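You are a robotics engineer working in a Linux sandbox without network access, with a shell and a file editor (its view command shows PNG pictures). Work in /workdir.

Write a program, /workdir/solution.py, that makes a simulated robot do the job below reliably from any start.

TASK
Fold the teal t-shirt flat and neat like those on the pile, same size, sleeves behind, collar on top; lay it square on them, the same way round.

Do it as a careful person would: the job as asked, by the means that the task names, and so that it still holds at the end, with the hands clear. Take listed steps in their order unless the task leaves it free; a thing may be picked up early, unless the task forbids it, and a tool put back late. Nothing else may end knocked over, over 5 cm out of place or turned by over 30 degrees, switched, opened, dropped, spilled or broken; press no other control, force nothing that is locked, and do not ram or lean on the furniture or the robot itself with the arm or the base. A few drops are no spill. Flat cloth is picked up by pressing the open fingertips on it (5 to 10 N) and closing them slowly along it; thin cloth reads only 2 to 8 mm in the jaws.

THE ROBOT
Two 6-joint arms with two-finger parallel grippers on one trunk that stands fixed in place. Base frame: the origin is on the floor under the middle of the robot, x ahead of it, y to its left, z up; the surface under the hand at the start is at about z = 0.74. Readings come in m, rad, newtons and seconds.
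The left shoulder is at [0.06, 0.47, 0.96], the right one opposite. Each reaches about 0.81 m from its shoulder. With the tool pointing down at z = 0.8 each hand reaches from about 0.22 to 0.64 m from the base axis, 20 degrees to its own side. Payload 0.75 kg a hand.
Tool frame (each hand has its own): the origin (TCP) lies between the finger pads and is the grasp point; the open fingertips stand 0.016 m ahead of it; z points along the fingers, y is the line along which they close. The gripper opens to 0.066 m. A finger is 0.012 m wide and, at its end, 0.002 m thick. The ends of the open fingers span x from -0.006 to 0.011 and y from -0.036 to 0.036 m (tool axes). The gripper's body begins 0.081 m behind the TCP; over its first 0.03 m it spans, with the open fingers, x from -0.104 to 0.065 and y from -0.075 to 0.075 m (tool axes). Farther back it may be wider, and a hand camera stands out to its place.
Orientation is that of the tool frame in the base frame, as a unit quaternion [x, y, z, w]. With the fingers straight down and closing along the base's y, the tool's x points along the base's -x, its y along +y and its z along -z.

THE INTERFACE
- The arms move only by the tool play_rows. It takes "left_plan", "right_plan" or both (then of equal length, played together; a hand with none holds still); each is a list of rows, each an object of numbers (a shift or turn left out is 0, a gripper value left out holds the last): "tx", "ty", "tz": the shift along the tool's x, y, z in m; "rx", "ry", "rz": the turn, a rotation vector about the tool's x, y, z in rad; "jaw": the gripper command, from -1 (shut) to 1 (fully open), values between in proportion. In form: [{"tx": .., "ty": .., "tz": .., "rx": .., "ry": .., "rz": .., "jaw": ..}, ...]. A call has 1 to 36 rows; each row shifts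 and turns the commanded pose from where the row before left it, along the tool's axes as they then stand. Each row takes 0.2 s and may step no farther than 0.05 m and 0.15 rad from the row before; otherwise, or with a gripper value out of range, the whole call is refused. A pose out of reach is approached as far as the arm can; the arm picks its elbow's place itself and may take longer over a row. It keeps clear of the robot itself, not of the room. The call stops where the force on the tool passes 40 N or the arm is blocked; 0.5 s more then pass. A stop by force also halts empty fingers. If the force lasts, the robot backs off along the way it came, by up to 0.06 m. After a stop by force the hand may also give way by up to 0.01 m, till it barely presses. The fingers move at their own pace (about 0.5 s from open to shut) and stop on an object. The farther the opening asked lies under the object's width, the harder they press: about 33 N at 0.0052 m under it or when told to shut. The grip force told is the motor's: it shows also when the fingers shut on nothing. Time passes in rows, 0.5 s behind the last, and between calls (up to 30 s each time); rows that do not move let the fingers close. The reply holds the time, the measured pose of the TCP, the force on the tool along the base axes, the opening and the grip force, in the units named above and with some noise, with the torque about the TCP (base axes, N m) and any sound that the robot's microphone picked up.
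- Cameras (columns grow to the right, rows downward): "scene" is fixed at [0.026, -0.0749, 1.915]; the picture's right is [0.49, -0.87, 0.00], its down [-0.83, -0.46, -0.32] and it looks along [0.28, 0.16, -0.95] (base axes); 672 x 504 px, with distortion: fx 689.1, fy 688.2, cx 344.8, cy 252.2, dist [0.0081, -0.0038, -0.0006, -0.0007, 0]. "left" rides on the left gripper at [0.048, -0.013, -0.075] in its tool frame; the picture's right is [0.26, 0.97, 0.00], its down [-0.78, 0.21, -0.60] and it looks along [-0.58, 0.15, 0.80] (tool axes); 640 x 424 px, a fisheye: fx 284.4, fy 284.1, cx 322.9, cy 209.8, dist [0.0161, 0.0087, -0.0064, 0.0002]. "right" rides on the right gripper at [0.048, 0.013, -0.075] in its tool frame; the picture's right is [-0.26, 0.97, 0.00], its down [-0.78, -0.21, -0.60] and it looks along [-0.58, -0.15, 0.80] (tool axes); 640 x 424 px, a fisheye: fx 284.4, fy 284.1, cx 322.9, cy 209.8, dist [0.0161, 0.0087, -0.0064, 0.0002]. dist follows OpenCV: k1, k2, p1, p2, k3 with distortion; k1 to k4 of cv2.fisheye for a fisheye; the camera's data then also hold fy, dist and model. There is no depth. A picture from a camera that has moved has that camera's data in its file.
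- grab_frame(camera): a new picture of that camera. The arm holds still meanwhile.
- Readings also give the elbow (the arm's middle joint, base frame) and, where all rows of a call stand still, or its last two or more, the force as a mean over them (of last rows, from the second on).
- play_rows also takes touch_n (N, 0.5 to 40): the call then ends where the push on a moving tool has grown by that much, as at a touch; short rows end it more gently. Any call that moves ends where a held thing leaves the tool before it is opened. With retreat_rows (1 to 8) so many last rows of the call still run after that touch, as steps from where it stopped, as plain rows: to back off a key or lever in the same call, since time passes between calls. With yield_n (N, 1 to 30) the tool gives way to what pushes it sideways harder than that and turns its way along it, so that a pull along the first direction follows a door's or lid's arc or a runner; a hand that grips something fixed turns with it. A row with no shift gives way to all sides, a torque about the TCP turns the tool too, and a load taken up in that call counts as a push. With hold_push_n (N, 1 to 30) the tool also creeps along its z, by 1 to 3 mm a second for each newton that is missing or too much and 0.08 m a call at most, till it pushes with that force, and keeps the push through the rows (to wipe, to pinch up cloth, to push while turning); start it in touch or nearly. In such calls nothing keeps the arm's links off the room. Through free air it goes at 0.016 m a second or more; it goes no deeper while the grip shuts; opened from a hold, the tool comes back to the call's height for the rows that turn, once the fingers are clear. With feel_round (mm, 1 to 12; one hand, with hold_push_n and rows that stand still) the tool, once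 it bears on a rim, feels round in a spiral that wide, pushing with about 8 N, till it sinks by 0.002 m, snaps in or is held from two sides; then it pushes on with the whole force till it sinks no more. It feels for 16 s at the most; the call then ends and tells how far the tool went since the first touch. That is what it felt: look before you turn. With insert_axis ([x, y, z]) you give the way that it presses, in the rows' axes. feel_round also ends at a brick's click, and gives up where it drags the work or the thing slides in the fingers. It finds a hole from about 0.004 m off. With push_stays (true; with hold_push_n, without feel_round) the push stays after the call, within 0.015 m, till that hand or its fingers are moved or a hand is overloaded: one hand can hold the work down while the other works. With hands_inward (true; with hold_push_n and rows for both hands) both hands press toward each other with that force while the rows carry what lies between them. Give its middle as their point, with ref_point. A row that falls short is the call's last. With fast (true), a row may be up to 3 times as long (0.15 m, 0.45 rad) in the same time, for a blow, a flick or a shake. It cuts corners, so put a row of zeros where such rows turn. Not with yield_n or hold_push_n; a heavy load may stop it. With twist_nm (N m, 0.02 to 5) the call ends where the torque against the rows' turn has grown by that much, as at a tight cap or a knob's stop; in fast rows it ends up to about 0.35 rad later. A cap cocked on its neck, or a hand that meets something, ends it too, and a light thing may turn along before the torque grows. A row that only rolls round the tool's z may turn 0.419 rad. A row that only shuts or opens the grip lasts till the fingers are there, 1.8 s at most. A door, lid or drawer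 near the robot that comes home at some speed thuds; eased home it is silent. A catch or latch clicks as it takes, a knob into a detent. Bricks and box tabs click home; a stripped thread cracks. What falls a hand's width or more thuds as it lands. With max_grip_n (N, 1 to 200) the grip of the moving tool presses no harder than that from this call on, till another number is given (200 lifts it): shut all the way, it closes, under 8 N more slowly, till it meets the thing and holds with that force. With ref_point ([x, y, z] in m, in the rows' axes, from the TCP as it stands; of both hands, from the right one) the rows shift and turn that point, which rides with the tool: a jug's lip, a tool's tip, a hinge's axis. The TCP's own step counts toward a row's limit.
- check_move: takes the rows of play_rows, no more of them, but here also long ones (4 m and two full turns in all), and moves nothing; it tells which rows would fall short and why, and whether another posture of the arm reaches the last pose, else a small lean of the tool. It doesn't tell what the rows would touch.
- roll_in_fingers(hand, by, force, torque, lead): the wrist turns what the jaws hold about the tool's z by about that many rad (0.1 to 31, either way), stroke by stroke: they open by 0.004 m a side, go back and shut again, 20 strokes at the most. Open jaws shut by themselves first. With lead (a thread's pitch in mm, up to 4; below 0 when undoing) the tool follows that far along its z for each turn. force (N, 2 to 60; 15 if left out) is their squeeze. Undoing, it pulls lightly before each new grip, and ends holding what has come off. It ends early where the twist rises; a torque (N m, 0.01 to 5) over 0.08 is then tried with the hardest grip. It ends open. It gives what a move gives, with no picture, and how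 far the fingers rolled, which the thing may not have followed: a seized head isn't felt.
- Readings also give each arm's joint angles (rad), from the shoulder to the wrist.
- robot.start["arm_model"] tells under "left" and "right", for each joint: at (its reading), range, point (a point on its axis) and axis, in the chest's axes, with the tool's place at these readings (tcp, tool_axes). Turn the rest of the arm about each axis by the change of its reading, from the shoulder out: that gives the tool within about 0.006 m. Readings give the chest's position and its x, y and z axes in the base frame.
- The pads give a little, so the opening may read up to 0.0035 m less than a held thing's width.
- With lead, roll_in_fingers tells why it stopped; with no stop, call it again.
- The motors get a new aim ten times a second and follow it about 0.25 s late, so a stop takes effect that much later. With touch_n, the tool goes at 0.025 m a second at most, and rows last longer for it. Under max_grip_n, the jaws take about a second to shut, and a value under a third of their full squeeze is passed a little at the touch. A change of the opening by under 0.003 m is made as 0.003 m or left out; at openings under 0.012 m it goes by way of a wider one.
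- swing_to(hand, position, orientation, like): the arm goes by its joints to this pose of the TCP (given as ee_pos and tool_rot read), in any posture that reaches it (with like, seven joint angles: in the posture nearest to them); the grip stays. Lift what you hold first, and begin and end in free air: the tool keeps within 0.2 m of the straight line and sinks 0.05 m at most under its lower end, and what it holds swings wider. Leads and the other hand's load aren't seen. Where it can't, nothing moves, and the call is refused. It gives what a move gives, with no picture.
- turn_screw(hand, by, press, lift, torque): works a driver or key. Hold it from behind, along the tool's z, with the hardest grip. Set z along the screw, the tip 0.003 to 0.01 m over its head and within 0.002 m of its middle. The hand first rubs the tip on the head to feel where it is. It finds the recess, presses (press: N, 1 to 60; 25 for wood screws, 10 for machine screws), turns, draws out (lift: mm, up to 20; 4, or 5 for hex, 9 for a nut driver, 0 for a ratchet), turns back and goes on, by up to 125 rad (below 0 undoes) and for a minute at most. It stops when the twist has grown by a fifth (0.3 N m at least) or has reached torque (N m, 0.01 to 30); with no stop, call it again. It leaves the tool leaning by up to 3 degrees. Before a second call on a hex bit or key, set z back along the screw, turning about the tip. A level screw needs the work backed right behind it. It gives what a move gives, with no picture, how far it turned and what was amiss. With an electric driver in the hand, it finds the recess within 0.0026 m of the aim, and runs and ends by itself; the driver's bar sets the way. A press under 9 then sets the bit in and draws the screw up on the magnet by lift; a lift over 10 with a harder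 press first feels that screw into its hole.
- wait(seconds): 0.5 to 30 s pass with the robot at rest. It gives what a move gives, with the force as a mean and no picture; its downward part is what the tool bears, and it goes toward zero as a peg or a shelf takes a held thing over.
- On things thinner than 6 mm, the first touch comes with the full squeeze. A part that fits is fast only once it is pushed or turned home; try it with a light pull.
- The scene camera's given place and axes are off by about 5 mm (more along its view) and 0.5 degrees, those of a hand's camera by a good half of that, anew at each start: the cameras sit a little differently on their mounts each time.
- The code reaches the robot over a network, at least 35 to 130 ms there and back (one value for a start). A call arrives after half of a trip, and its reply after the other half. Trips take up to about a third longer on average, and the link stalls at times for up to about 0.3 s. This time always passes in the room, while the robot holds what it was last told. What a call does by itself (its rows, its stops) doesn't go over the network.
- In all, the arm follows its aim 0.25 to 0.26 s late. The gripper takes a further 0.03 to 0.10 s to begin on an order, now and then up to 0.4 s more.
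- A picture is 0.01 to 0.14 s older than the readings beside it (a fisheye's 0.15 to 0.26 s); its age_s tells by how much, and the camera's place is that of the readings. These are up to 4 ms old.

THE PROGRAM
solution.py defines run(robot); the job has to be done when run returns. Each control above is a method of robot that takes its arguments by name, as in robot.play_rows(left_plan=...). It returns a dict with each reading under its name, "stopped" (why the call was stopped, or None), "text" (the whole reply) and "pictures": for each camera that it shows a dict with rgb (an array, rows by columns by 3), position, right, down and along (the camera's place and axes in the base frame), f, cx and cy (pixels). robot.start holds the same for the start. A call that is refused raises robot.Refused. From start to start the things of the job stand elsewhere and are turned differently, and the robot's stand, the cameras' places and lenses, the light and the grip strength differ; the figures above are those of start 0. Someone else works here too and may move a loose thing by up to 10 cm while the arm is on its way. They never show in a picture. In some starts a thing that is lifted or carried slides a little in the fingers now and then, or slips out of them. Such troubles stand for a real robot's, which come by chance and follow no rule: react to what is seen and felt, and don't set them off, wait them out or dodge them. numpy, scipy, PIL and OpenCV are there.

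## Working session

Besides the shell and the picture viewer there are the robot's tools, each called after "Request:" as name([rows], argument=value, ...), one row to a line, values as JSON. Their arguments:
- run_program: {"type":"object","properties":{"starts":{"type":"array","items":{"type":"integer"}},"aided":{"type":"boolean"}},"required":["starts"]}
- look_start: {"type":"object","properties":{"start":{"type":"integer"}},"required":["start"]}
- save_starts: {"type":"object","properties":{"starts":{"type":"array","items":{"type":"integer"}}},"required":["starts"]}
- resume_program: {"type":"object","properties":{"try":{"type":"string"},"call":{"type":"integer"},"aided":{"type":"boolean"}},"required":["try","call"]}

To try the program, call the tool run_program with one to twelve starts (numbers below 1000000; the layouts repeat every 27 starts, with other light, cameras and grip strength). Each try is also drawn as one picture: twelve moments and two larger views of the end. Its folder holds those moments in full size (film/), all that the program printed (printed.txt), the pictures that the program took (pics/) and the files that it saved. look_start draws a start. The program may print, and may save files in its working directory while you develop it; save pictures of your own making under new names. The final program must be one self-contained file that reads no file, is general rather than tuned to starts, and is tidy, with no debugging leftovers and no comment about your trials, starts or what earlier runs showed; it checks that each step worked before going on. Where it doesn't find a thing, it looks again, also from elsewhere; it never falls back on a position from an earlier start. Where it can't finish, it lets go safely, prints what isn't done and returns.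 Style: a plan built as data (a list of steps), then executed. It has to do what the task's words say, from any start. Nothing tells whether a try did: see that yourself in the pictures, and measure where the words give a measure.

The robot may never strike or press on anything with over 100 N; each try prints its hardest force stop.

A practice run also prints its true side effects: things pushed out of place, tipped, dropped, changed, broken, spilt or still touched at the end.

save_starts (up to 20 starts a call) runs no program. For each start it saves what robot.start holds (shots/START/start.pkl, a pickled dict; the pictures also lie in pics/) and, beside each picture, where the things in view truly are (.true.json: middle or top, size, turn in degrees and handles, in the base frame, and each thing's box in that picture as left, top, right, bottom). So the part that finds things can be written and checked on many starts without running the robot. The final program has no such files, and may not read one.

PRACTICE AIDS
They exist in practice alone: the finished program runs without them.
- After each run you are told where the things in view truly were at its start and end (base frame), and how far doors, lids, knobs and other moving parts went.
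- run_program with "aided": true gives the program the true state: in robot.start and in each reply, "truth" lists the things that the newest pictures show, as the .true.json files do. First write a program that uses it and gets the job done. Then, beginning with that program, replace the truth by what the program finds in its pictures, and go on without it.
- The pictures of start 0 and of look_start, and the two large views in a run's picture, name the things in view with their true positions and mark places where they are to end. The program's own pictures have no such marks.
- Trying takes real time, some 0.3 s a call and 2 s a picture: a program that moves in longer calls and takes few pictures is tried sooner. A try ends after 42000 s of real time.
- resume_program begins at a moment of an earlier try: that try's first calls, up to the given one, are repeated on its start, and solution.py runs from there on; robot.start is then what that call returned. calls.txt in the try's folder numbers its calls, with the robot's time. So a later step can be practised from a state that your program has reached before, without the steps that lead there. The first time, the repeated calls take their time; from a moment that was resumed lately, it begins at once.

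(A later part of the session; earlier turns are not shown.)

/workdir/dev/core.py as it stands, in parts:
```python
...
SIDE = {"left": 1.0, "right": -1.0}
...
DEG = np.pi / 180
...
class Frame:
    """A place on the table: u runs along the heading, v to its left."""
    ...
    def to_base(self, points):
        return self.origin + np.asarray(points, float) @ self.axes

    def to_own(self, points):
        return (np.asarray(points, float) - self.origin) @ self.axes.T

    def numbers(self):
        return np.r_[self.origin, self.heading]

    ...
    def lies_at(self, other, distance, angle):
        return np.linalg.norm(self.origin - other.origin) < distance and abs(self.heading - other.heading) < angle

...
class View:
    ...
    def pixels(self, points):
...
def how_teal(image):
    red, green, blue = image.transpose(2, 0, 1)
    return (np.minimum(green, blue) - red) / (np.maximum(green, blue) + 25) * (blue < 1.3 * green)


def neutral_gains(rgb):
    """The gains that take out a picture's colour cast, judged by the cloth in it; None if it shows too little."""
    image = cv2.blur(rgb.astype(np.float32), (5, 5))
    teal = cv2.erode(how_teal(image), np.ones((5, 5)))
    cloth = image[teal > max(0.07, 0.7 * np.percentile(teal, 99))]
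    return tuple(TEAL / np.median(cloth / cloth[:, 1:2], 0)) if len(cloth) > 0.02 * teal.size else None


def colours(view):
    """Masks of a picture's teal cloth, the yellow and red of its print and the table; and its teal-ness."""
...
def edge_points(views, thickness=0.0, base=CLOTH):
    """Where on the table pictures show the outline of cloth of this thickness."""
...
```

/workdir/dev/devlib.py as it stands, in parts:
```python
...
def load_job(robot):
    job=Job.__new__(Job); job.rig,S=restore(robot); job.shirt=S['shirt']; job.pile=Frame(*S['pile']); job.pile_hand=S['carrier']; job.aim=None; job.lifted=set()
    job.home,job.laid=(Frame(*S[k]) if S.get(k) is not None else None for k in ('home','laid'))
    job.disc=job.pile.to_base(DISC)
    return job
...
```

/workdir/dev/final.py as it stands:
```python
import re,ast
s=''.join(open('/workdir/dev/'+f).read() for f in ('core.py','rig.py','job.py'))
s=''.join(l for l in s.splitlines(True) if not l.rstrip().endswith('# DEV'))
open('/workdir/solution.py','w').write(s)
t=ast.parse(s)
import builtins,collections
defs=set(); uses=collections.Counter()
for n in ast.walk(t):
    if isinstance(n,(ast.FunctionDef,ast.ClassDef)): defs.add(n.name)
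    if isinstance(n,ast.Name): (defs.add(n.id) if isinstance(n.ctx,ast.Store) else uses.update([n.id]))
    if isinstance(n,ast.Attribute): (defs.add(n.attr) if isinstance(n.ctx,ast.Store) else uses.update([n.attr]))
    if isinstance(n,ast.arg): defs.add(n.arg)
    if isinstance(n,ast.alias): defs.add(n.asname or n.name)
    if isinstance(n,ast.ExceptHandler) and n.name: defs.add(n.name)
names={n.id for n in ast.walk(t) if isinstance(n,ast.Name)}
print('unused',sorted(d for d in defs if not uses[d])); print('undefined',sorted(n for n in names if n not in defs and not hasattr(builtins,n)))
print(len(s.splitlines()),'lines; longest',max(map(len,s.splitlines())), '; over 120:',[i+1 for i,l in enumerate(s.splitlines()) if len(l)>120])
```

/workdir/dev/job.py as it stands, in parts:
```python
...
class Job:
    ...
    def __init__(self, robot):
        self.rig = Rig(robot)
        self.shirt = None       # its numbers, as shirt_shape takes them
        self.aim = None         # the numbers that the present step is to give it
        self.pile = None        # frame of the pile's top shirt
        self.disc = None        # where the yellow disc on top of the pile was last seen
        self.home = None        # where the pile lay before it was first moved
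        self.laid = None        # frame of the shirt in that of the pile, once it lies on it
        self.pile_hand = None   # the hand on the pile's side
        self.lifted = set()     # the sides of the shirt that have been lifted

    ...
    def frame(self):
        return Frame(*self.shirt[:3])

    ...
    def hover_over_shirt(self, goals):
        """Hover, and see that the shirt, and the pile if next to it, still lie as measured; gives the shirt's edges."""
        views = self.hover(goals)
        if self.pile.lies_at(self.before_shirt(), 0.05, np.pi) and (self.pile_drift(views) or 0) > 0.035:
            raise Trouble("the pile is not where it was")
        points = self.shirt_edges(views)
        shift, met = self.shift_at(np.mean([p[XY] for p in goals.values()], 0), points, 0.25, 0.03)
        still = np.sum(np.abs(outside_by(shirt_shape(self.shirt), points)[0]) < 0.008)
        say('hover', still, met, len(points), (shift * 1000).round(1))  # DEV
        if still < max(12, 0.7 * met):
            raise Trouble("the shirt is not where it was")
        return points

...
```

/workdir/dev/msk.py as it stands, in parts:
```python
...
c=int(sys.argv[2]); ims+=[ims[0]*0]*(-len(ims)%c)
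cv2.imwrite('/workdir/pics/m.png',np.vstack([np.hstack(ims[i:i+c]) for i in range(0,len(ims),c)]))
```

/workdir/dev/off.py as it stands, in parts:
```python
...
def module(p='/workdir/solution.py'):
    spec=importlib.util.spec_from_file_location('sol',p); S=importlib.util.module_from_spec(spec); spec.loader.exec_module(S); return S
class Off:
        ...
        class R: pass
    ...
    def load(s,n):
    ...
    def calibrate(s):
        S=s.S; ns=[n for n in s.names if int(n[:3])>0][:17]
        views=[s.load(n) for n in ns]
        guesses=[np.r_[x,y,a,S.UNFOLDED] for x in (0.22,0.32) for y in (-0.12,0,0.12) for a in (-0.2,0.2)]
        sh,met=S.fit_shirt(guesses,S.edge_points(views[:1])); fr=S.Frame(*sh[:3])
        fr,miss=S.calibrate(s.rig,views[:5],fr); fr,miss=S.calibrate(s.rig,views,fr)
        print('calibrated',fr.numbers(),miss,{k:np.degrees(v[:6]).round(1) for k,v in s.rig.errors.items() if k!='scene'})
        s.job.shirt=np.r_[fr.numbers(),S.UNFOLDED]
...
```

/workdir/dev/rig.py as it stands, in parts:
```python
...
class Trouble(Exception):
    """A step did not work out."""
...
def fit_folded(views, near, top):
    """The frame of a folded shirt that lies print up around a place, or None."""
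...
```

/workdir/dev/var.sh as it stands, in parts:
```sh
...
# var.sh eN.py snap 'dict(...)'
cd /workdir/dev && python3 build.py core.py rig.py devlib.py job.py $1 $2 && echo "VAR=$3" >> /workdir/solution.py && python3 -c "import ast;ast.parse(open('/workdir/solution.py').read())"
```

```bash
cd /workdir/dev; python3 - <<'EOF'
s=open('job.py').read()
s=s.replace('''        self.pile = None        # frame''','''        self.doubted = None     # its frame when it last seemed to have been moved
        self.pile = None        # frame''')
s=s.replace('''        if still < max(12, 0.7 * met):
            raise Trouble("the shirt is not where it was")
''','''        measured_twice = self.doubted is not None and self.frame.lies_at(self.doubted, 0.008, 3 * DEG)
        self.doubted = self.frame if still < max(12, 0.7 * met) and not measured_twice else None
        if self.doubted is not None:
            raise Trouble("the shirt is not where it was")
''')
open('job.py','w').write(s)
s=open('devlib.py').read().replace("job.aim=None; job.lifted=set()","job.aim=job.doubted=None; job.lifted=set()"); open('devlib.py','w').write(s)
EOF
python3 final.py
```

```text
unused ['_', '__init__', 'run']
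undefined []
1294 lines; longest 120 ; over 120: []
```

Request:
save_starts(starts=[400,401,402,403,404,405,406,407,408,409,410,411,412,413,414,415,416,417,418,419])

```text
shots/400: start.pkl, pics/000_scene.true.json, pics/000_right.true.json, pics/000_left.true.json
shots/401: start.pkl, pics/000_scene.true.json, pics/000_right.true.json, pics/000_left.true.json
shots/402: start.pkl, pics/000_scene.true.json, pics/000_right.true.json, pics/000_left.true.json
shots/403: start.pkl, pics/000_scene.true.json, pics/000_right.true.json, pics/000_left.true.json
shots/404: start.pkl, pics/000_scene.true.json, pics/000_right.true.json, pics/000_left.true.json
shots/405: start.pkl, pics/000_scene.true.json, pics/000_right.true.json, pics/000_left.true.json
shots/406: start.pkl, pics/000_scene.true.json, pics/000_right.true.json, pics/000_left.true.json
shots/407: start.pkl, pics/000_scene.true.json, pics/000_right.true.json, pics/000_left.true.json
shots/408: start.pkl, pics/000_scene.true.json, pics/000_right.true.json, pics/000_left.true.json
shots/409: start.pkl, pics/000_scene.true.json, pics/000_right.true.json, pics/000_left.true.json
shots/410: start.pkl, pics/000_scene.true.json, pics/000_right.true.json, pics/000_left.true.json
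shots/411: start.pkl, pics/000_scene.true.json, pics/000_right.true.json, pics/000_left.true.json
shots/412: start.pkl, pics/000_scene.true.json, pics/000_right.true.json, pics/000_left.true.json
shots/413: start.pkl, pics/000_scene.true.json, pics/000_right.true.json, pics/000_left.true.json
shots/414: start.pkl, pics/000_scene.true.json, pics/000_right.true.json, pics/000_left.true.json
shots/415: start.pkl, pics/000_scene.true.json, pics/000_right.true.json, pics/000_left.true.json
shots/416: start.pkl, pics/000_scene.true.json, pics/000_right.true.json, pics/000_left.true.json
shots/417: start.pkl, pics/000_scene.true.json, pics/000_right.true.json, pics/000_left.true.json
shots/418: start.pkl, pics/000_scene.true.json, pics/000_right.true.json, pics/000_left.true.json
shots/419: start.pkl, pics/000_scene.true.json, pics/000_right.true.json, pics/000_left.true.json
```

Request:
save_starts(starts=[420,421,422,423,424,425,426,427,428,429,430,431,432,433,434,435,436,437,438,439])

```text
shots/420: start.pkl, pics/000_scene.true.json, pics/000_right.true.json, pics/000_left.true.json
shots/421: start.pkl, pics/000_scene.true.json, pics/000_right.true.json, pics/000_left.true.json
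shots/422: start.pkl, pics/000_scene.true.json, pics/000_right.true.json, pics/000_left.true.json
shots/423: start.pkl, pics/000_scene.true.json, pics/000_right.true.json, pics/000_left.true.json
shots/424: start.pkl, pics/000_scene.true.json, pics/000_right.true.json, pics/000_left.true.json
shots/425: start.pkl, pics/000_scene.true.json, pics/000_right.true.json, pics/000_left.true.json
shots/426: start.pkl, pics/000_scene.true.json, pics/000_right.true.json, pics/000_left.true.json
shots/427: start.pkl, pics/000_scene.true.json, pics/000_right.true.json, pics/000_left.true.json
shots/428: start.pkl, pics/000_scene.true.json, pics/000_right.true.json, pics/000_left.true.json
shots/429: start.pkl, pics/000_scene.true.json, pics/000_right.true.json, pics/000_left.true.json
shots/430: start.pkl, pics/000_scene.true.json, pics/000_right.true.json, pics/000_left.true.json
shots/431: start.pkl, pics/000_scene.true.json, pics/000_right.true.json, pics/000_left.true.json
shots/432: start.pkl, pics/000_scene.true.json, pics/000_right.true.json, pics/000_left.true.json
shots/433: start.pkl, pics/000_scene.true.json, pics/000_right.true.json, pics/000_left.true.json
shots/434: start.pkl, pics/000_scene.true.json, pics/000_right.true.json, pics/000_left.true.json
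shots/435: start.pkl, pics/000_scene.true.json, pics/000_right.true.json, pics/000_left.true.json
shots/436: start.pkl, pics/000_scene.true.json, pics/000_right.true.json, pics/000_left.true.json
shots/437: start.pkl, pics/000_scene.true.json, pics/000_right.true.json, pics/000_left.true.json
shots/438: start.pkl, pics/000_scene.true.json, pics/000_right.true.json, pics/000_left.true.json
shots/439: start.pkl, pics/000_scene.true.json, pics/000_right.true.json, pics/000_left.true.json
```

Request:
save_starts(starts=[440,441,442,443,444,445,446,447,448,449,450,451,452,453,454,455,456,457,458,459])

```text
shots/440: start.pkl, pics/000_scene.true.json, pics/000_right.true.json, pics/000_left.true.json
shots/441: start.pkl, pics/000_scene.true.json, pics/000_right.true.json, pics/000_left.true.json
shots/442: start.pkl, pics/000_scene.true.json, pics/000_right.true.json, pics/000_left.true.json
shots/443: start.pkl, pics/000_scene.true.json, pics/000_right.true.json, pics/000_left.true.json
shots/444: start.pkl, pics/000_scene.true.json, pics/000_right.true.json, pics/000_left.true.json
shots/445: start.pkl, pics/000_scene.true.json, pics/000_right.true.json, pics/000_left.true.json
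shots/446: start.pkl, pics/000_scene.true.json, pics/000_right.true.json, pics/000_left.true.json
shots/447: start.pkl, pics/000_scene.true.json, pics/000_right.true.json, pics/000_left.true.json
shots/448: start.pkl, pics/000_scene.true.json, pics/000_right.true.json, pics/000_left.true.json
shots/449: start.pkl, pics/000_scene.true.json, pics/000_right.true.json, pics/000_left.true.json
shots/450: start.pkl, pics/000_scene.true.json, pics/000_right.true.json, pics/000_left.true.json
shots/451: start.pkl, pics/000_scene.true.json, pics/000_right.true.json, pics/000_left.true.json
shots/452: start.pkl, pics/000_scene.true.json, pics/000_right.true.json, pics/000_left.true.json
shots/453: start.pkl, pics/000_scene.true.json, pics/000_right.true.json, pics/000_left.true.json
shots/454: start.pkl, pics/000_scene.true.json, pics/000_right.true.json, pics/000_left.true.json
shots/455: start.pkl, pics/000_scene.true.json, pics/000_right.true.json, pics/000_left.true.json
shots/456: start.pkl, pics/000_scene.true.json, pics/000_right.true.json, pics/000_left.true.json
shots/457: start.pkl, pics/000_scene.true.json, pics/000_right.true.json, pics/000_left.true.json
shots/458: start.pkl, pics/000_scene.true.json, pics/000_right.true.json, pics/000_left.true.json
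shots/459: start.pkl, pics/000_scene.true.json, pics/000_right.true.json, pics/000_left.true.json
```

```bash
cd /workdir/dev; cat > scan.py <<'EOF'
from off import *
S=module(); R=[]
for s in range(400,460):
    P=pickle.load(open(f'/workdir/shots/{s}/start.pkl','rb'))['pictures']
    for c in ('scene','left','right'):
        rgb=np.asarray(P[c]['rgb']); g=S.neutral_gains(rgb)
        t=S.how_teal(cv2.blur(rgb.astype(np.float32),(5,5))); m=t>0.15
        R.append((s,c,g,np.median(rgb[...,1][m]) if m.any() else 0,(rgb.max(2)>250).mean(),m.mean()))
print('none',[(r[0],r[1],round(r[5],3)) for r in R if r[2] is None]); R=[r for r in R if r[2]]
f=lambda L:[(r[0],r[1],round(float(r[2][0]),2),round(float(r[2][2]),2),int(r[3]),round(float(r[4]),2)) for r in L]
print('warm',f(sorted(R,key=lambda r:r[2][0])[:6])); print('cool',f(sorted(R,key=lambda r:-r[2][0])[:6]))
print('dark',f(sorted(R,key=lambda r:r[3])[:5])); print('bright',f(sorted(R,key=lambda r:-r[4])[:6])); print('least scene cloth',sorted(round(float(r[5]),3) for r in R if r[1]=='scene')[:5])
EOF
python3 scan.py
```

```text
none []
warm [(429, 'right', 0.79, 1.14, 119, 0.16), (435, 'right', 0.86, 1.08, 154, 0.17), (434, 'right', 0.87, 1.06, 130, 0.01), (458, 'left', 0.88, 1.04, 186, 0.32), (429, 'left', 0.89, 1.08, 143, 0.0), (451, 'scene', 0.89, 1.07, 123, 0.0)]
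cool [(402, 'scene', 1.11, 0.96, 123, 0.0), (413, 'right', 1.08, 0.95, 146, 0.04), (457, 'scene', 1.07, 0.93, 118, 0.0), (436, 'right', 1.07, 0.93, 144, 0.02), (407, 'scene', 1.06, 0.97, 119, 0.0), (439, 'scene', 1.06, 0.92, 124, 0.0)]
dark [(422, 'right', 1.02, 0.98, 79, 0.0), (437, 'right', 1.03, 0.98, 106, 0.0), (452, 'scene', 0.99, 0.97, 107, 0.0), (419, 'scene', 1.02, 0.98, 108, 0.0), (428, 'scene', 1.01, 0.99, 110, 0.0)]
bright [(458, 'left', 0.88, 1.04, 186, 0.32), (425, 'left', 0.9, 1.02, 172, 0.2), (435, 'right', 0.86, 1.08, 154, 0.17), (445, 'right', 0.93, 1.01, 154, 0.17), (429, 'right', 0.79, 1.14, 119, 0.16), (427, 'right', 0.94, 1.01, 156, 0.09)]
least scene cloth [0.091, 0.112, 0.123, 0.135, 0.135]
```

Request:
run_program(starts=[1043,1047,1033,1027,1018,429,435,458,422,402,425,451])

```text
start 1043: the program ran to its end; ended at 483 s after 314 calls; force stops 0; side effects: none; picture: runs/082_start1043/film.png
truly, at the start (base frame, m): teal t-shirt middle [0.403, 0.013, 0.742], its own corners (two of the hem, then the upper outer ends) [[0.243, -0.148, 0.742], [0.202, 0.118, 0.745], [0.457, 0.234, 0.743], [0.522, -0.18, 0.743]], the middle of its top edge [0.561, 0.038, 0.742], 100% lying open; folded teal t-shirt middle [0.451, -0.363, 0.77], turned -101.0 degrees; folded teal t-shirt middle [0.446, -0.378, 0.75], turned -103.0 degrees
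truly, at the end (base frame, m): teal t-shirt middle [0.45, -0.366, 0.793], its own corners (two of the hem, then the upper outer ends) [[0.521, -0.346, 0.792], [0.515, -0.398, 0.796], [0.504, -0.36, 0.786], [0.485, -0.407, 0.796]], the middle of its top edge [0.533, -0.372, 0.786], 27% lying open; folded teal t-shirt middle [0.456, -0.367, 0.77], turned -97.0 degrees; folded teal t-shirt middle [0.452, -0.375, 0.75], turned -97.0 degrees
The shirt lies folded on the pile.

start 1047: the program ran to its end; ended at 525 s after 338 calls; force stops 0; side effects: none; picture: runs/082_start1047/film.png
truly, at the start (base frame, m): teal t-shirt middle [0.453, 0.015, 0.742], its own corners (two of the hem, then the upper outer ends) [[0.277, -0.128, 0.742], [0.264, 0.141, 0.745], [0.53, 0.228, 0.743], [0.55, -0.19, 0.743]], the middle of its top edge [0.613, 0.023, 0.742], 100% lying open; folded teal t-shirt middle [0.457, -0.418, 0.77], turned -117.0 degrees; folded teal t-shirt middle [0.45, -0.426, 0.75], turned -119.0 degrees
truly, at the end (base frame, m): teal t-shirt middle [0.442, -0.42, 0.793], its own corners (two of the hem, then the upper outer ends) [[0.507, -0.426, 0.792], [0.492, -0.452, 0.796], [0.48, -0.417, 0.789], [0.481, -0.466, 0.802]], the middle of its top edge [0.518, -0.457, 0.782], 29% lying open; folded teal t-shirt middle [0.445, -0.424, 0.77], turned -115.0 degrees; folded teal t-shirt middle [0.44, -0.43, 0.75], turned -114.0 degrees
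The shirt lies folded on the pile.

start 1033: the program ran to its end; ended at 498 s after 311 calls; force stops 0; side effects: none; picture: runs/082_start1033/film.png
truly, at the start (base frame, m): teal t-shirt middle [0.436, -0.134, 0.742], its own corners (two of the hem, then the upper outer ends) [[0.237, -0.241, 0.742], [0.276, 0.025, 0.745], [0.553, 0.061, 0.743], [0.493, -0.353, 0.743]], the middle of its top edge [0.596, -0.157, 0.742], 100% lying open; folded teal t-shirt middle [0.403, -0.478, 0.77], turned -57.0 degrees; folded teal t-shirt middle [0.404, -0.487, 0.75], turned -60.0 degrees
truly, at the end (base frame, m): teal t-shirt middle [0.395, -0.493, 0.792], its own corners (two of the hem, then the upper outer ends) [[0.444, -0.429, 0.792], [0.464, -0.481, 0.79], [0.434, -0.473, 0.785], [0.405, -0.492, 0.79]], the middle of its top edge [0.469, -0.451, 0.784], 30% lying open; folded teal t-shirt middle [0.398, -0.486, 0.77], turned -58.0 degrees; folded teal t-shirt middle [0.396, -0.492, 0.75], turned -58.0 degrees
The shirt lies folded on the pile.

start 1027: the program ran to its end; ended at 489 s after 311 calls; force stops 0; side effects: none; picture: runs/082_start1027/film.png
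truly, at the start (base frame, m): teal t-shirt middle [0.375, 0.033, 0.742], its own corners (two of the hem, then the upper outer ends) [[0.194, -0.104, 0.742], [0.191, 0.165, 0.745], [0.46, 0.243, 0.743], [0.465, -0.175, 0.743]], the middle of its top edge [0.535, 0.035, 0.742], 100% lying open; folded teal t-shirt middle [0.444, -0.388, 0.77], turned -122.0 degrees; folded teal t-shirt middle [0.436, -0.393, 0.75], turned -124.0 degrees
truly, at the end (base frame, m): teal t-shirt middle [0.428, -0.391, 0.792], its own corners (two of the hem, then the upper outer ends) [[0.492, -0.39, 0.795], [0.477, -0.462, 0.792], [0.491, -0.43, 0.788], [0.474, -0.407, 0.791]], the middle of its top edge [0.506, -0.424, 0.782], 31% lying open; folded teal t-shirt middle [0.426, -0.396, 0.77], turned -116.0 degrees; folded teal t-shirt middle [0.423, -0.4, 0.75], turned -116.0 degrees
The shirt lies folded on the pile.

start 1018: the program ran to its end; ended at 475 s after 314 calls; force stops 0; side effects: none; picture: runs/082_start1018/film.png
truly, at the start (base frame, m): teal t-shirt middle [0.426, 0.073, 0.742], its own corners (two of the hem, then the upper outer ends) [[0.24, -0.057, 0.742], [0.247, 0.212, 0.745], [0.519, 0.28, 0.743], [0.508, -0.139, 0.743]], the middle of its top edge [0.586, 0.069, 0.742], 100% lying open; folded teal t-shirt middle [0.351, -0.272, 0.77], turned -86.0 degrees; folded teal t-shirt middle [0.35, -0.279, 0.75], turned -88.0 degrees
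truly, at the end (base frame, m): teal t-shirt middle [0.354, -0.281, 0.793], its own corners (two of the hem, then the upper outer ends) [[0.403, -0.237, 0.796], [0.422, -0.315, 0.795], [0.413, -0.271, 0.787], [0.406, -0.295, 0.799]], the middle of its top edge [0.441, -0.275, 0.783], 31% lying open; folded teal t-shirt middle [0.356, -0.279, 0.77], turned -87.0 degrees; folded teal t-shirt middle [0.354, -0.28, 0.75], turned -87.0 degrees
The shirt lies folded on the pile.

start 429: the program ran to its end; ended at 503 s after 314 calls; force stops 0; side effects: none; picture: runs/082_start429/film.png
truly, at the start (base frame, m): teal t-shirt middle [0.524, 0.125, 0.742], its own corners (two of the hem, then the upper outer ends) [[0.309, 0.054, 0.742], [0.394, 0.31, 0.745], [0.673, 0.296, 0.743], [0.542, -0.101, 0.743]], the middle of its top edge [0.677, 0.074, 0.742], 100% lying open; folded teal t-shirt middle [0.421, -0.265, 0.77], turned -81.0 degrees; folded teal t-shirt middle [0.421, -0.269, 0.75], turned -84.0 degrees
truly, at the end (base frame, m): teal t-shirt middle [0.424, -0.271, 0.793], its own corners (two of the hem, then the upper outer ends) [[0.472, -0.224, 0.793], [0.5, -0.281, 0.793], [0.474, -0.252, 0.787], [0.472, -0.288, 0.801]], the middle of its top edge [0.507, -0.259, 0.782], 29% lying open; folded teal t-shirt middle [0.434, -0.268, 0.77], turned -79.0 degrees; folded teal t-shirt middle [0.432, -0.267, 0.75], turned -79.0 degrees
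The shirt lies folded on the pile.

start 435: the program ran to its end; ended at 494 s after 314 calls; force stops 0; side effects: none; picture: runs/082_start435/film.png
truly, at the start (base frame, m): teal t-shirt middle [0.43, 0.125, 0.742], its own corners (two of the hem, then the upper outer ends) [[0.241, -0.001, 0.742], [0.254, 0.268, 0.745], [0.527, 0.329, 0.743], [0.507, -0.088, 0.743]], the middle of its top edge [0.59, 0.117, 0.742], 100% lying open; folded teal t-shirt middle [0.387, -0.222, 0.77], turned -92.0 degrees; folded teal t-shirt middle [0.384, -0.233, 0.75], turned -95.0 degrees
truly, at the end (base frame, m): teal t-shirt middle [0.384, -0.23, 0.792], its own corners (two of the hem, then the upper outer ends) [[0.449, -0.187, 0.79], [0.443, -0.253, 0.796], [0.44, -0.235, 0.788], [0.437, -0.228, 0.794]], the middle of its top edge [0.471, -0.239, 0.782], 30% lying open; folded teal t-shirt middle [0.389, -0.23, 0.77], turned -93.0 degrees; folded teal t-shirt middle [0.385, -0.234, 0.75], turned -94.0 degrees
The shirt lies folded on the pile.

start 458: the program ran to its end; ended at 487 s after 312 calls; force stops 0; side effects: none; picture: runs/082_start458/film.png
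truly, at the start (base frame, m): teal t-shirt middle [0.376, -0.117, 0.742], its own corners (two of the hem, then the upper outer ends) [[0.208, -0.269, 0.742], [0.181, -0.001, 0.745], [0.442, 0.1, 0.743], [0.484, -0.316, 0.743]], the middle of its top edge [0.536, -0.101, 0.742], 100% lying open; folded teal t-shirt middle [0.34, -0.521, 0.77], turned -100.0 degrees; folded teal t-shirt middle [0.335, -0.536, 0.75], turned -103.0 degrees
truly, at the end (base frame, m): teal t-shirt middle [0.326, -0.527, 0.792], its own corners (two of the hem, then the upper outer ends) [[0.396, -0.511, 0.798], [0.381, -0.572, 0.789], [0.336, -0.572, 0.79], [0.365, -0.556, 0.801]], the middle of its top edge [0.412, -0.545, 0.782], 30% lying open; folded teal t-shirt middle [0.329, -0.528, 0.77], turned -100.0 degrees; folded teal t-shirt middle [0.326, -0.537, 0.75], turned -100.0 degrees
The shirt lies folded on the pile.

start 422: the program ran to its end; ended at 488 s after 314 calls; force stops 0; side effects: none; picture: runs/082_start422/film.png
truly, at the start (base frame, m): teal t-shirt middle [0.403, 0.013, 0.742], its own corners (two of the hem, then the upper outer ends) [[0.243, -0.148, 0.742], [0.202, 0.118, 0.745], [0.457, 0.234, 0.743], [0.522, -0.18, 0.743]], the middle of its top edge [0.561, 0.038, 0.742], 100% lying open; folded teal t-shirt middle [0.451, -0.363, 0.77], turned -101.0 degrees; folded teal t-shirt middle [0.446, -0.378, 0.75], turned -103.0 degrees
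truly, at the end (base frame, m): teal t-shirt middle [0.453, -0.364, 0.793], its own corners (two of the hem, then the upper outer ends) [[0.521, -0.358, 0.795], [0.512, -0.408, 0.792], [0.5, -0.392, 0.785], [0.47, -0.384, 0.797]], the middle of its top edge [0.538, -0.375, 0.784], 29% lying open; folded teal t-shirt middle [0.459, -0.365, 0.77], turned -102.0 degrees; folded teal t-shirt middle [0.456, -0.377, 0.75], turned -102.0 degrees
The shirt lies folded on the pile.

start 402: the program ran to its end; ended at 479 s after 314 calls; force stops 0; side effects: none; picture: runs/082_start402/film.png
truly, at the start (base frame, m): teal t-shirt middle [0.524, 0.125, 0.742], its own corners (two of the hem, then the upper outer ends) [[0.309, 0.054, 0.742], [0.394, 0.31, 0.745], [0.673, 0.296, 0.743], [0.542, -0.101, 0.743]], the middle of its top edge [0.677, 0.074, 0.742], 100% lying open; folded teal t-shirt middle [0.421, -0.265, 0.77], turned -81.0 degrees; folded teal t-shirt middle [0.421, -0.269, 0.75], turned -84.0 degrees
truly, at the end (base frame, m): teal t-shirt middle [0.42, -0.277, 0.792], its own corners (two of the hem, then the upper outer ends) [[0.486, -0.22, 0.79], [0.491, -0.294, 0.79], [0.467, -0.264, 0.786], [0.454, -0.284, 0.794]], the middle of its top edge [0.504, -0.262, 0.786], 29% lying open; folded teal t-shirt middle [0.423, -0.274, 0.77], turned -81.0 degrees; folded teal t-shirt middle [0.421, -0.271, 0.75], turned -80.0 degrees
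The shirt lies folded on the pile.

start 425: the program ran to its end; ended at 478 s after 314 calls; force stops 0; side effects: none; picture: runs/082_start425/film.png
truly, at the start (base frame, m): teal t-shirt middle [0.442, 0.04, 0.742], its own corners (two of the hem, then the upper outer ends) [[0.306, -0.141, 0.742], [0.23, 0.117, 0.745], [0.467, 0.265, 0.743], [0.586, -0.136, 0.743]], the middle of its top edge [0.597, 0.086, 0.742], 100% lying open; folded teal t-shirt middle [0.366, -0.314, 0.77], turned -88.0 degrees; folded teal t-shirt middle [0.363, -0.323, 0.75], turned -91.0 degrees
truly, at the end (base frame, m): teal t-shirt middle [0.357, -0.317, 0.793], its own corners (two of the hem, then the upper outer ends) [[0.428, -0.299, 0.788], [0.422, -0.34, 0.797], [0.392, -0.29, 0.789], [0.398, -0.343, 0.803]], the middle of its top edge [0.442, -0.324, 0.79], 27% lying open; folded teal t-shirt middle [0.363, -0.318, 0.77], turned -92.0 degrees; folded teal t-shirt middle [0.36, -0.324, 0.75], turned -91.0 degrees
The shirt lies folded on the pile.

start 451: the program ran to its end; ended at 489 s after 314 calls; force stops 0; side effects: none; picture: runs/082_start451/film.png
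truly, at the start (base frame, m): teal t-shirt middle [0.426, 0.073, 0.742], its own corners (two of the hem, then the upper outer ends) [[0.24, -0.057, 0.742], [0.247, 0.212, 0.745], [0.519, 0.28, 0.743], [0.508, -0.138, 0.743]], the middle of its top edge [0.586, 0.069, 0.742], 100% lying open; folded teal t-shirt middle [0.351, -0.272, 0.77], turned -86.0 degrees; folded teal t-shirt middle [0.35, -0.279, 0.75], turned -88.0 degrees
truly, at the end (base frame, m): teal t-shirt middle [0.352, -0.281, 0.793], its own corners (two of the hem, then the upper outer ends) [[0.406, -0.237, 0.795], [0.417, -0.293, 0.794], [0.403, -0.27, 0.786], [0.397, -0.301, 0.794]], the middle of its top edge [0.44, -0.265, 0.782], 30% lying open; folded teal t-shirt middle [0.361, -0.28, 0.77], turned -87.0 degrees; folded teal t-shirt middle [0.36, -0.28, 0.75], turned -86.0 degrees
The shirt lies folded on the pile.
```

```bash
cd /workdir; cp solution.py solution_082.py; cmp solution.py runs/082_start1043/solution.py && echo same; cat dev/fin.py; cd runs; python3 ../dev/fin.py 082_start*
```

```text
same
"""fin.py dirs: top-down view of the last hand picture of unaided runs, with sizes -> pics/f.png"""
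import sys,glob,json,cv2,numpy as np,importlib.util
spec=importlib.util.spec_from_file_location('sol','/workdir/solution.py'); S=importlib.util.module_from_spec(spec); spec.loader.exec_module(S)
def load(f):
    d=json.load(open(f[:-4]+'.json')); d['rgb']=cv2.imread(f)[:,:,::-1].copy()
    if 'f' not in d: d['f']=d['fx']
    return S.View('right',d)
ims=[]
for d in sys.argv[1:]:
    fs=sorted(glob.glob(d+'/pics/*_right.png'),key=lambda f:int(f.split('/')[-1].split('_')[0]))
    v=load(fs[-1]); top=0.74+0.062
    c=S.colours(v.rgb); yy,xx=np.nonzero(c['teal']); 
    near=S.meet_level(v.position,v.axes,v.rays(np.array([[np.median(xx),np.median(yy)]])),top)[0][0]
    fr=S.fit_folded([v],near,0.74+S.STACK_HEIGHT)
    if fr is None: fr=S.Frame(*near,0)
    o=fr.to_own(S.edge_points([v],S.STACK_HEIGHT-0.01)); o=o[np.abs(o).max(1)<0.2]
    size=np.ptp(np.percentile(o,(1,99),axis=0),axis=0)
    res=0.0007; u=0.13-np.arange(372)*res
    g=fr.to_base(np.stack(np.meshgrid(u,u,indexing='ij'),-1))
    m=v.pixels(np.dstack([g,np.full(g.shape[:2],top)])).astype(np.float32)
    im=cv2.remap(v.rgb[:,:,::-1].copy(),m[...,0],m[...,1],cv2.INTER_CUBIC)
    a,b=S.PILE_SIZE/2
    cv2.rectangle(im,(int((0.13-b)/res),int((0.13-a)/res)),(int((0.13+b)/res),int((0.13+a)/res)),(255,0,255),1)
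    cv2.putText(im,'%s %.3f x %.3f'%(d.split('start')[-1].strip('/'),*size),(5,15),0,0.5,(0,0,255),1); ims.append(im)
    print(d,np.round(size,3))
while len(ims)%4: ims.append(ims[0]*0)
cv2.imwrite('/workdir/pics/f.png',np.vstack([np.hstack(ims[i:i+4]) for i in range(0,len(ims),4)]))Traceback (most recent call last):
  File "/workdir/runs/../dev/fin.py", line 12, in <module>
    c=S.colours(v.rgb); yy,xx=np.nonzero(c['teal']);
  File "/workdir/solution.py", line 229, in colours
    taken = cv2.GaussianBlur(view.rgb.astype(np.float32), (0, 0), 0.8)
                             ^^^^^^^^
AttributeError: 'numpy.ndarray' object has no attribute 'rgb'
```

View /workdir/pics/f.png

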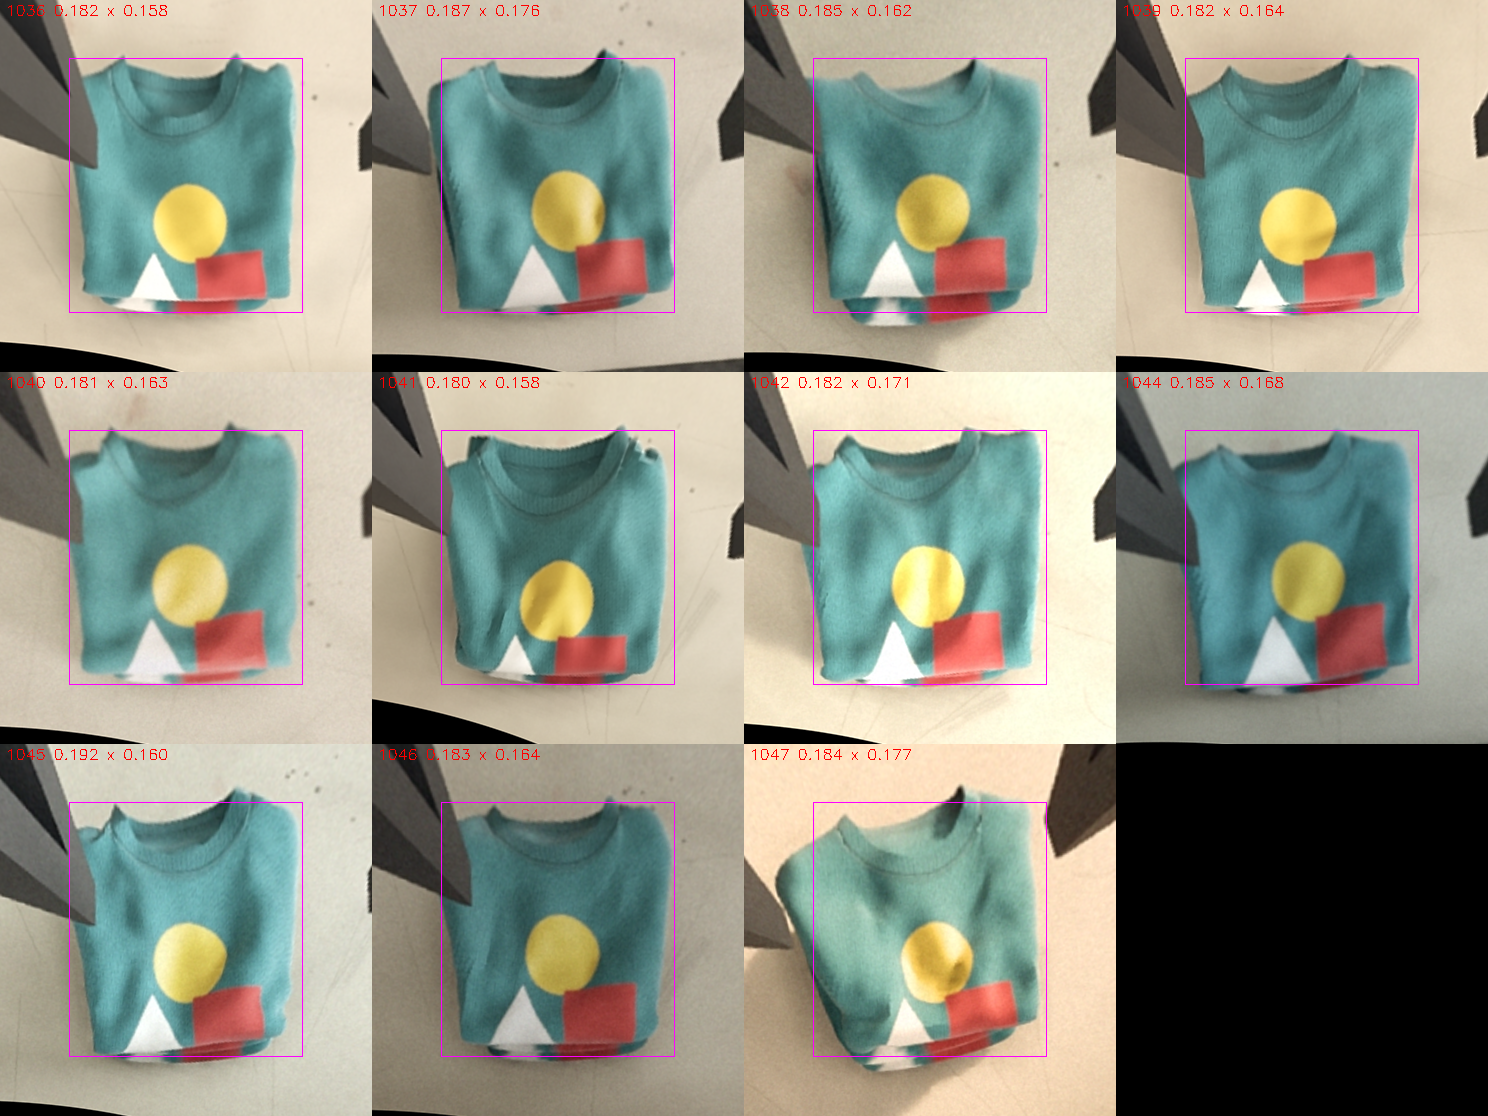

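```bash
cd /workdir/runs; python3 - <<'EOF'
s=open('../dev/fin.py').read()
s=s.replace("v=load(fs[-1]); top","v=load(fs[-1]); v.gains=S.neutral_gains(load(fs[1]).rgb); top").replace("S.colours(v.rgb)","S.colours(v)")
open('../dev/fin.py','w').write(s)
EOF
python3 ../dev/fin.py 082_start*
```

```text
082_start1018 [0.188 0.169]
082_start1027 [0.2   0.181]
082_start1033 [0.178 0.182]
082_start1043 [0.181 0.16 ]
082_start1047 [0.184 0.163]
082_start402 [0.183 0.176]
082_start422 [0.175 0.166]
082_start425 [0.18  0.157]
082_start429 [0.18  0.166]
082_start435 [0.185 0.175]
082_start451 [0.183 0.168]
082_start458 [0.183 0.173]
```

View /workdir/pics/f.png

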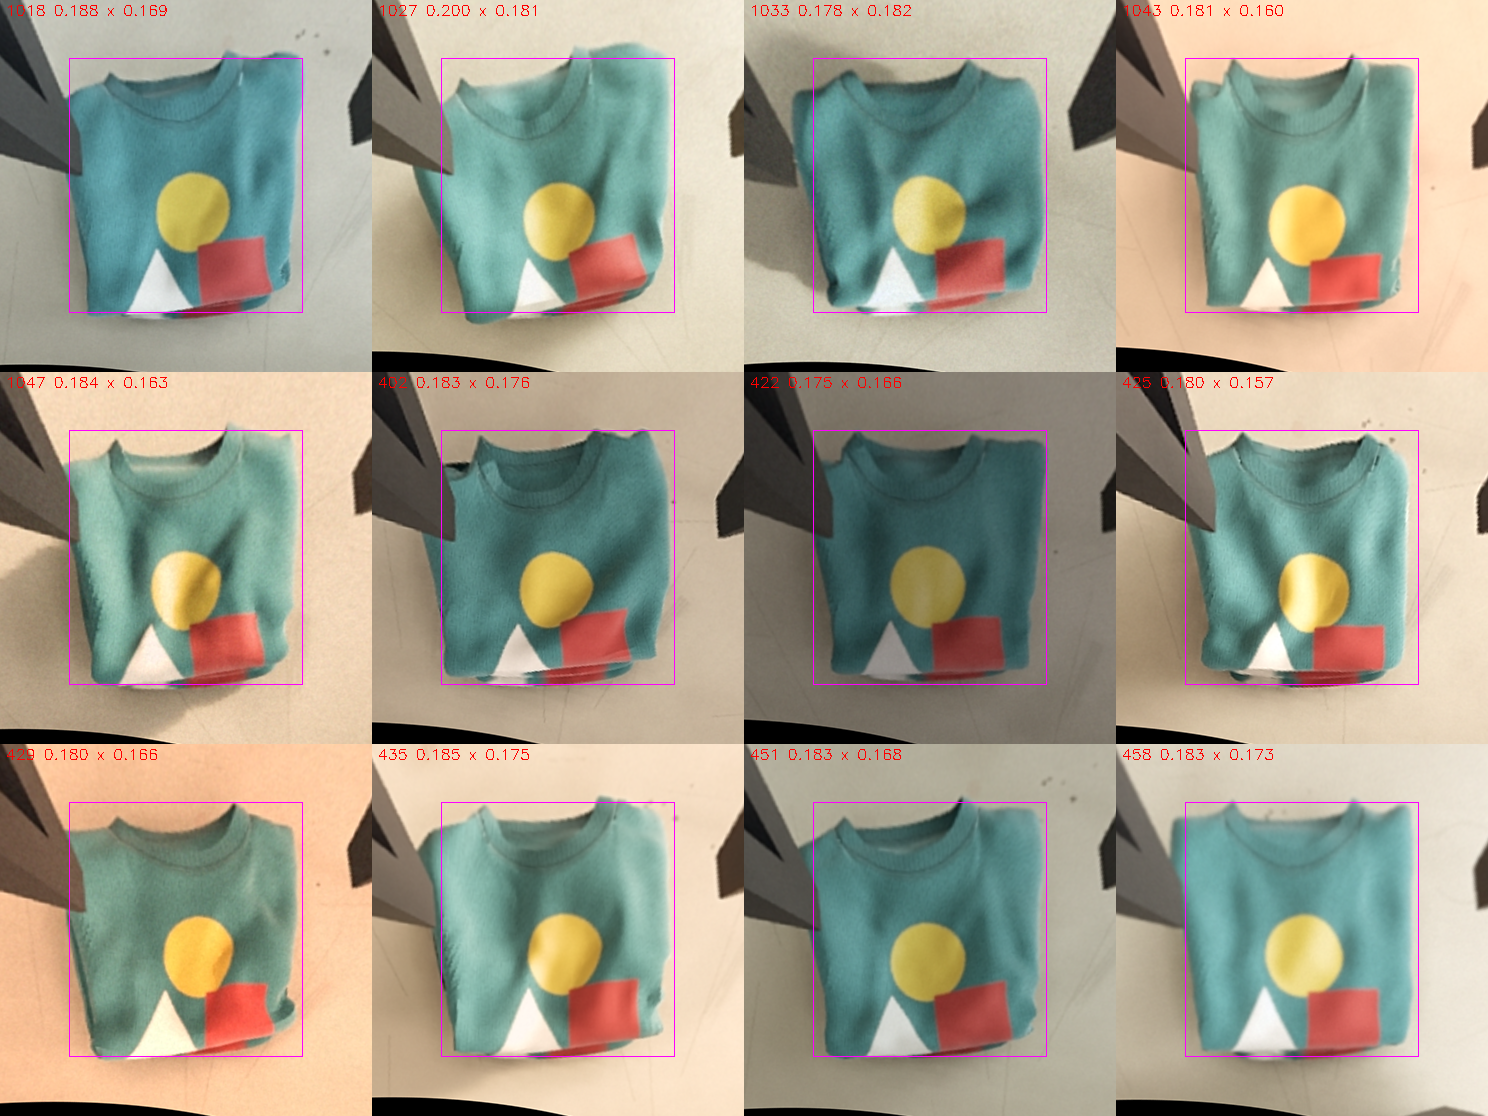

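```bash
cd /workdir/dev; cat > shr.py <<'EOF'
from off import *
S=module(); D=S.DEG
def rect(v,fr,top,txt=''):
    res=0.001; u=0.13-np.arange(260)*res
    g=fr.to_base(np.stack(np.meshgrid(u,u,indexing='ij'),-1))
    m=v.pixels(np.dstack([g,np.full(g.shape[:2],top)])).astype(np.float32)
    im=cv2.remap(v.rgb[:,:,::-1].copy(),m[...,0],m[...,1],cv2.INTER_CUBIC); a,b=S.PILE_SIZE/2
    cv2.rectangle(im,(int((0.13-b)/res),int((0.13-a)/res)),(int((0.13+b)/res),int((0.13+a)/res)),(255,0,255),1)
    cv2.putText(im,txt,(3,13),0,0.45,(0,0,255),1); return im
rows=[]
for st in sys.argv[2:]:
    o=Off(S,sys.argv[1],int(st)); o.calibrate(); N=o.names; cam=[n.split('_')[1][0] for n in N]; seq=''.join(cam)
    i=seq.rindex('lrlrlrrrr'); j=seq.rindex('lrs',0,i); k=seq.rindex('lrs',0,j)
    pile=S.fit_folded([o.load(n) for n in N[i-2:i]],np.array([0.38,0.01]),0.78)
    job=o.job; job.pile=pile
    offs=[]
    for a in (i+2,i+4):
        sides=[]
        for h,n in zip(S.HANDS,N[a:a+2]):
            u,v=pile.to_own(S.edge_points([o.load(n)],base=0.792)).T; out=S.SIDE[h]*v[(u>0.03)&(u<0.12)]; out=out[(out>0.04)&(out<0.14)]
            sides.append(np.percentile(out,75) if len(out)>5 else np.nan)
        offs.append((sides[0]-sides[1])/2); print('   ',np.round(np.array(sides)*1000),end='')
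    print(st,'pile',pile.numbers(),'offs',np.round(np.array(offs)*1000,1),'skew',np.degrees(-7*np.nansum(np.clip(offs,-.02,.02))).round(1))
    pk=S.Frame(0.6,0.01,0); half=S.Frame(0.34,0,np.pi)
    rows.append(np.hstack([rect(o.load(N[k]),half,0.76,st+' half L'),rect(o.load(N[k+1]),half,0.76,'half R'),rect(o.load(N[j]),pk,0.76,'turned L'),rect(o.load(N[j+1]),pk,0.76,'turned R'),rect(o.load(N[i-2]),pile,0.78,'pile'),rect(o.load(N[i+8]),pile,0.80,'laid skew %.0f'%np.degrees(-7*np.nansum(np.clip(offs,-.02,.02))))]))
cv2.imwrite('/workdir/pics/m.png',np.vstack(rows))
EOF
python3 shr.py 082 1027 1018 402 429 451 1043 2>&1 | grep -v ^calib
```

```text
    [77. 92.]    [81. 90.]1027 pile [ 0.37   0.012 -0.042] offs [-7.7 -4.6] skew 5.0
    [86. 92.]    [85. 93.]1018 pile [ 0.377  0.014 -0.043] offs [-3.  -3.8] skew 2.7
    [87. 91.]    [90. 93.]402 pile [ 0.376  0.008 -0.014] offs [-2.2 -1.7] skew 1.6
    [83. 87.]    [86. 86.]429 pile [0.374 0.004 0.016] offs [-1.9 -0. ] skew 0.8
    [76. 83.]    [90. 84.]451 pile [ 0.372 -0.001  0.067] offs [-3.7  3.2] skew 0.2
    [85. 80.]    [86. 80.]1043 pile [ 0.372  0.005 -0.067] offs [2.2 3. ] skew -2.1
```

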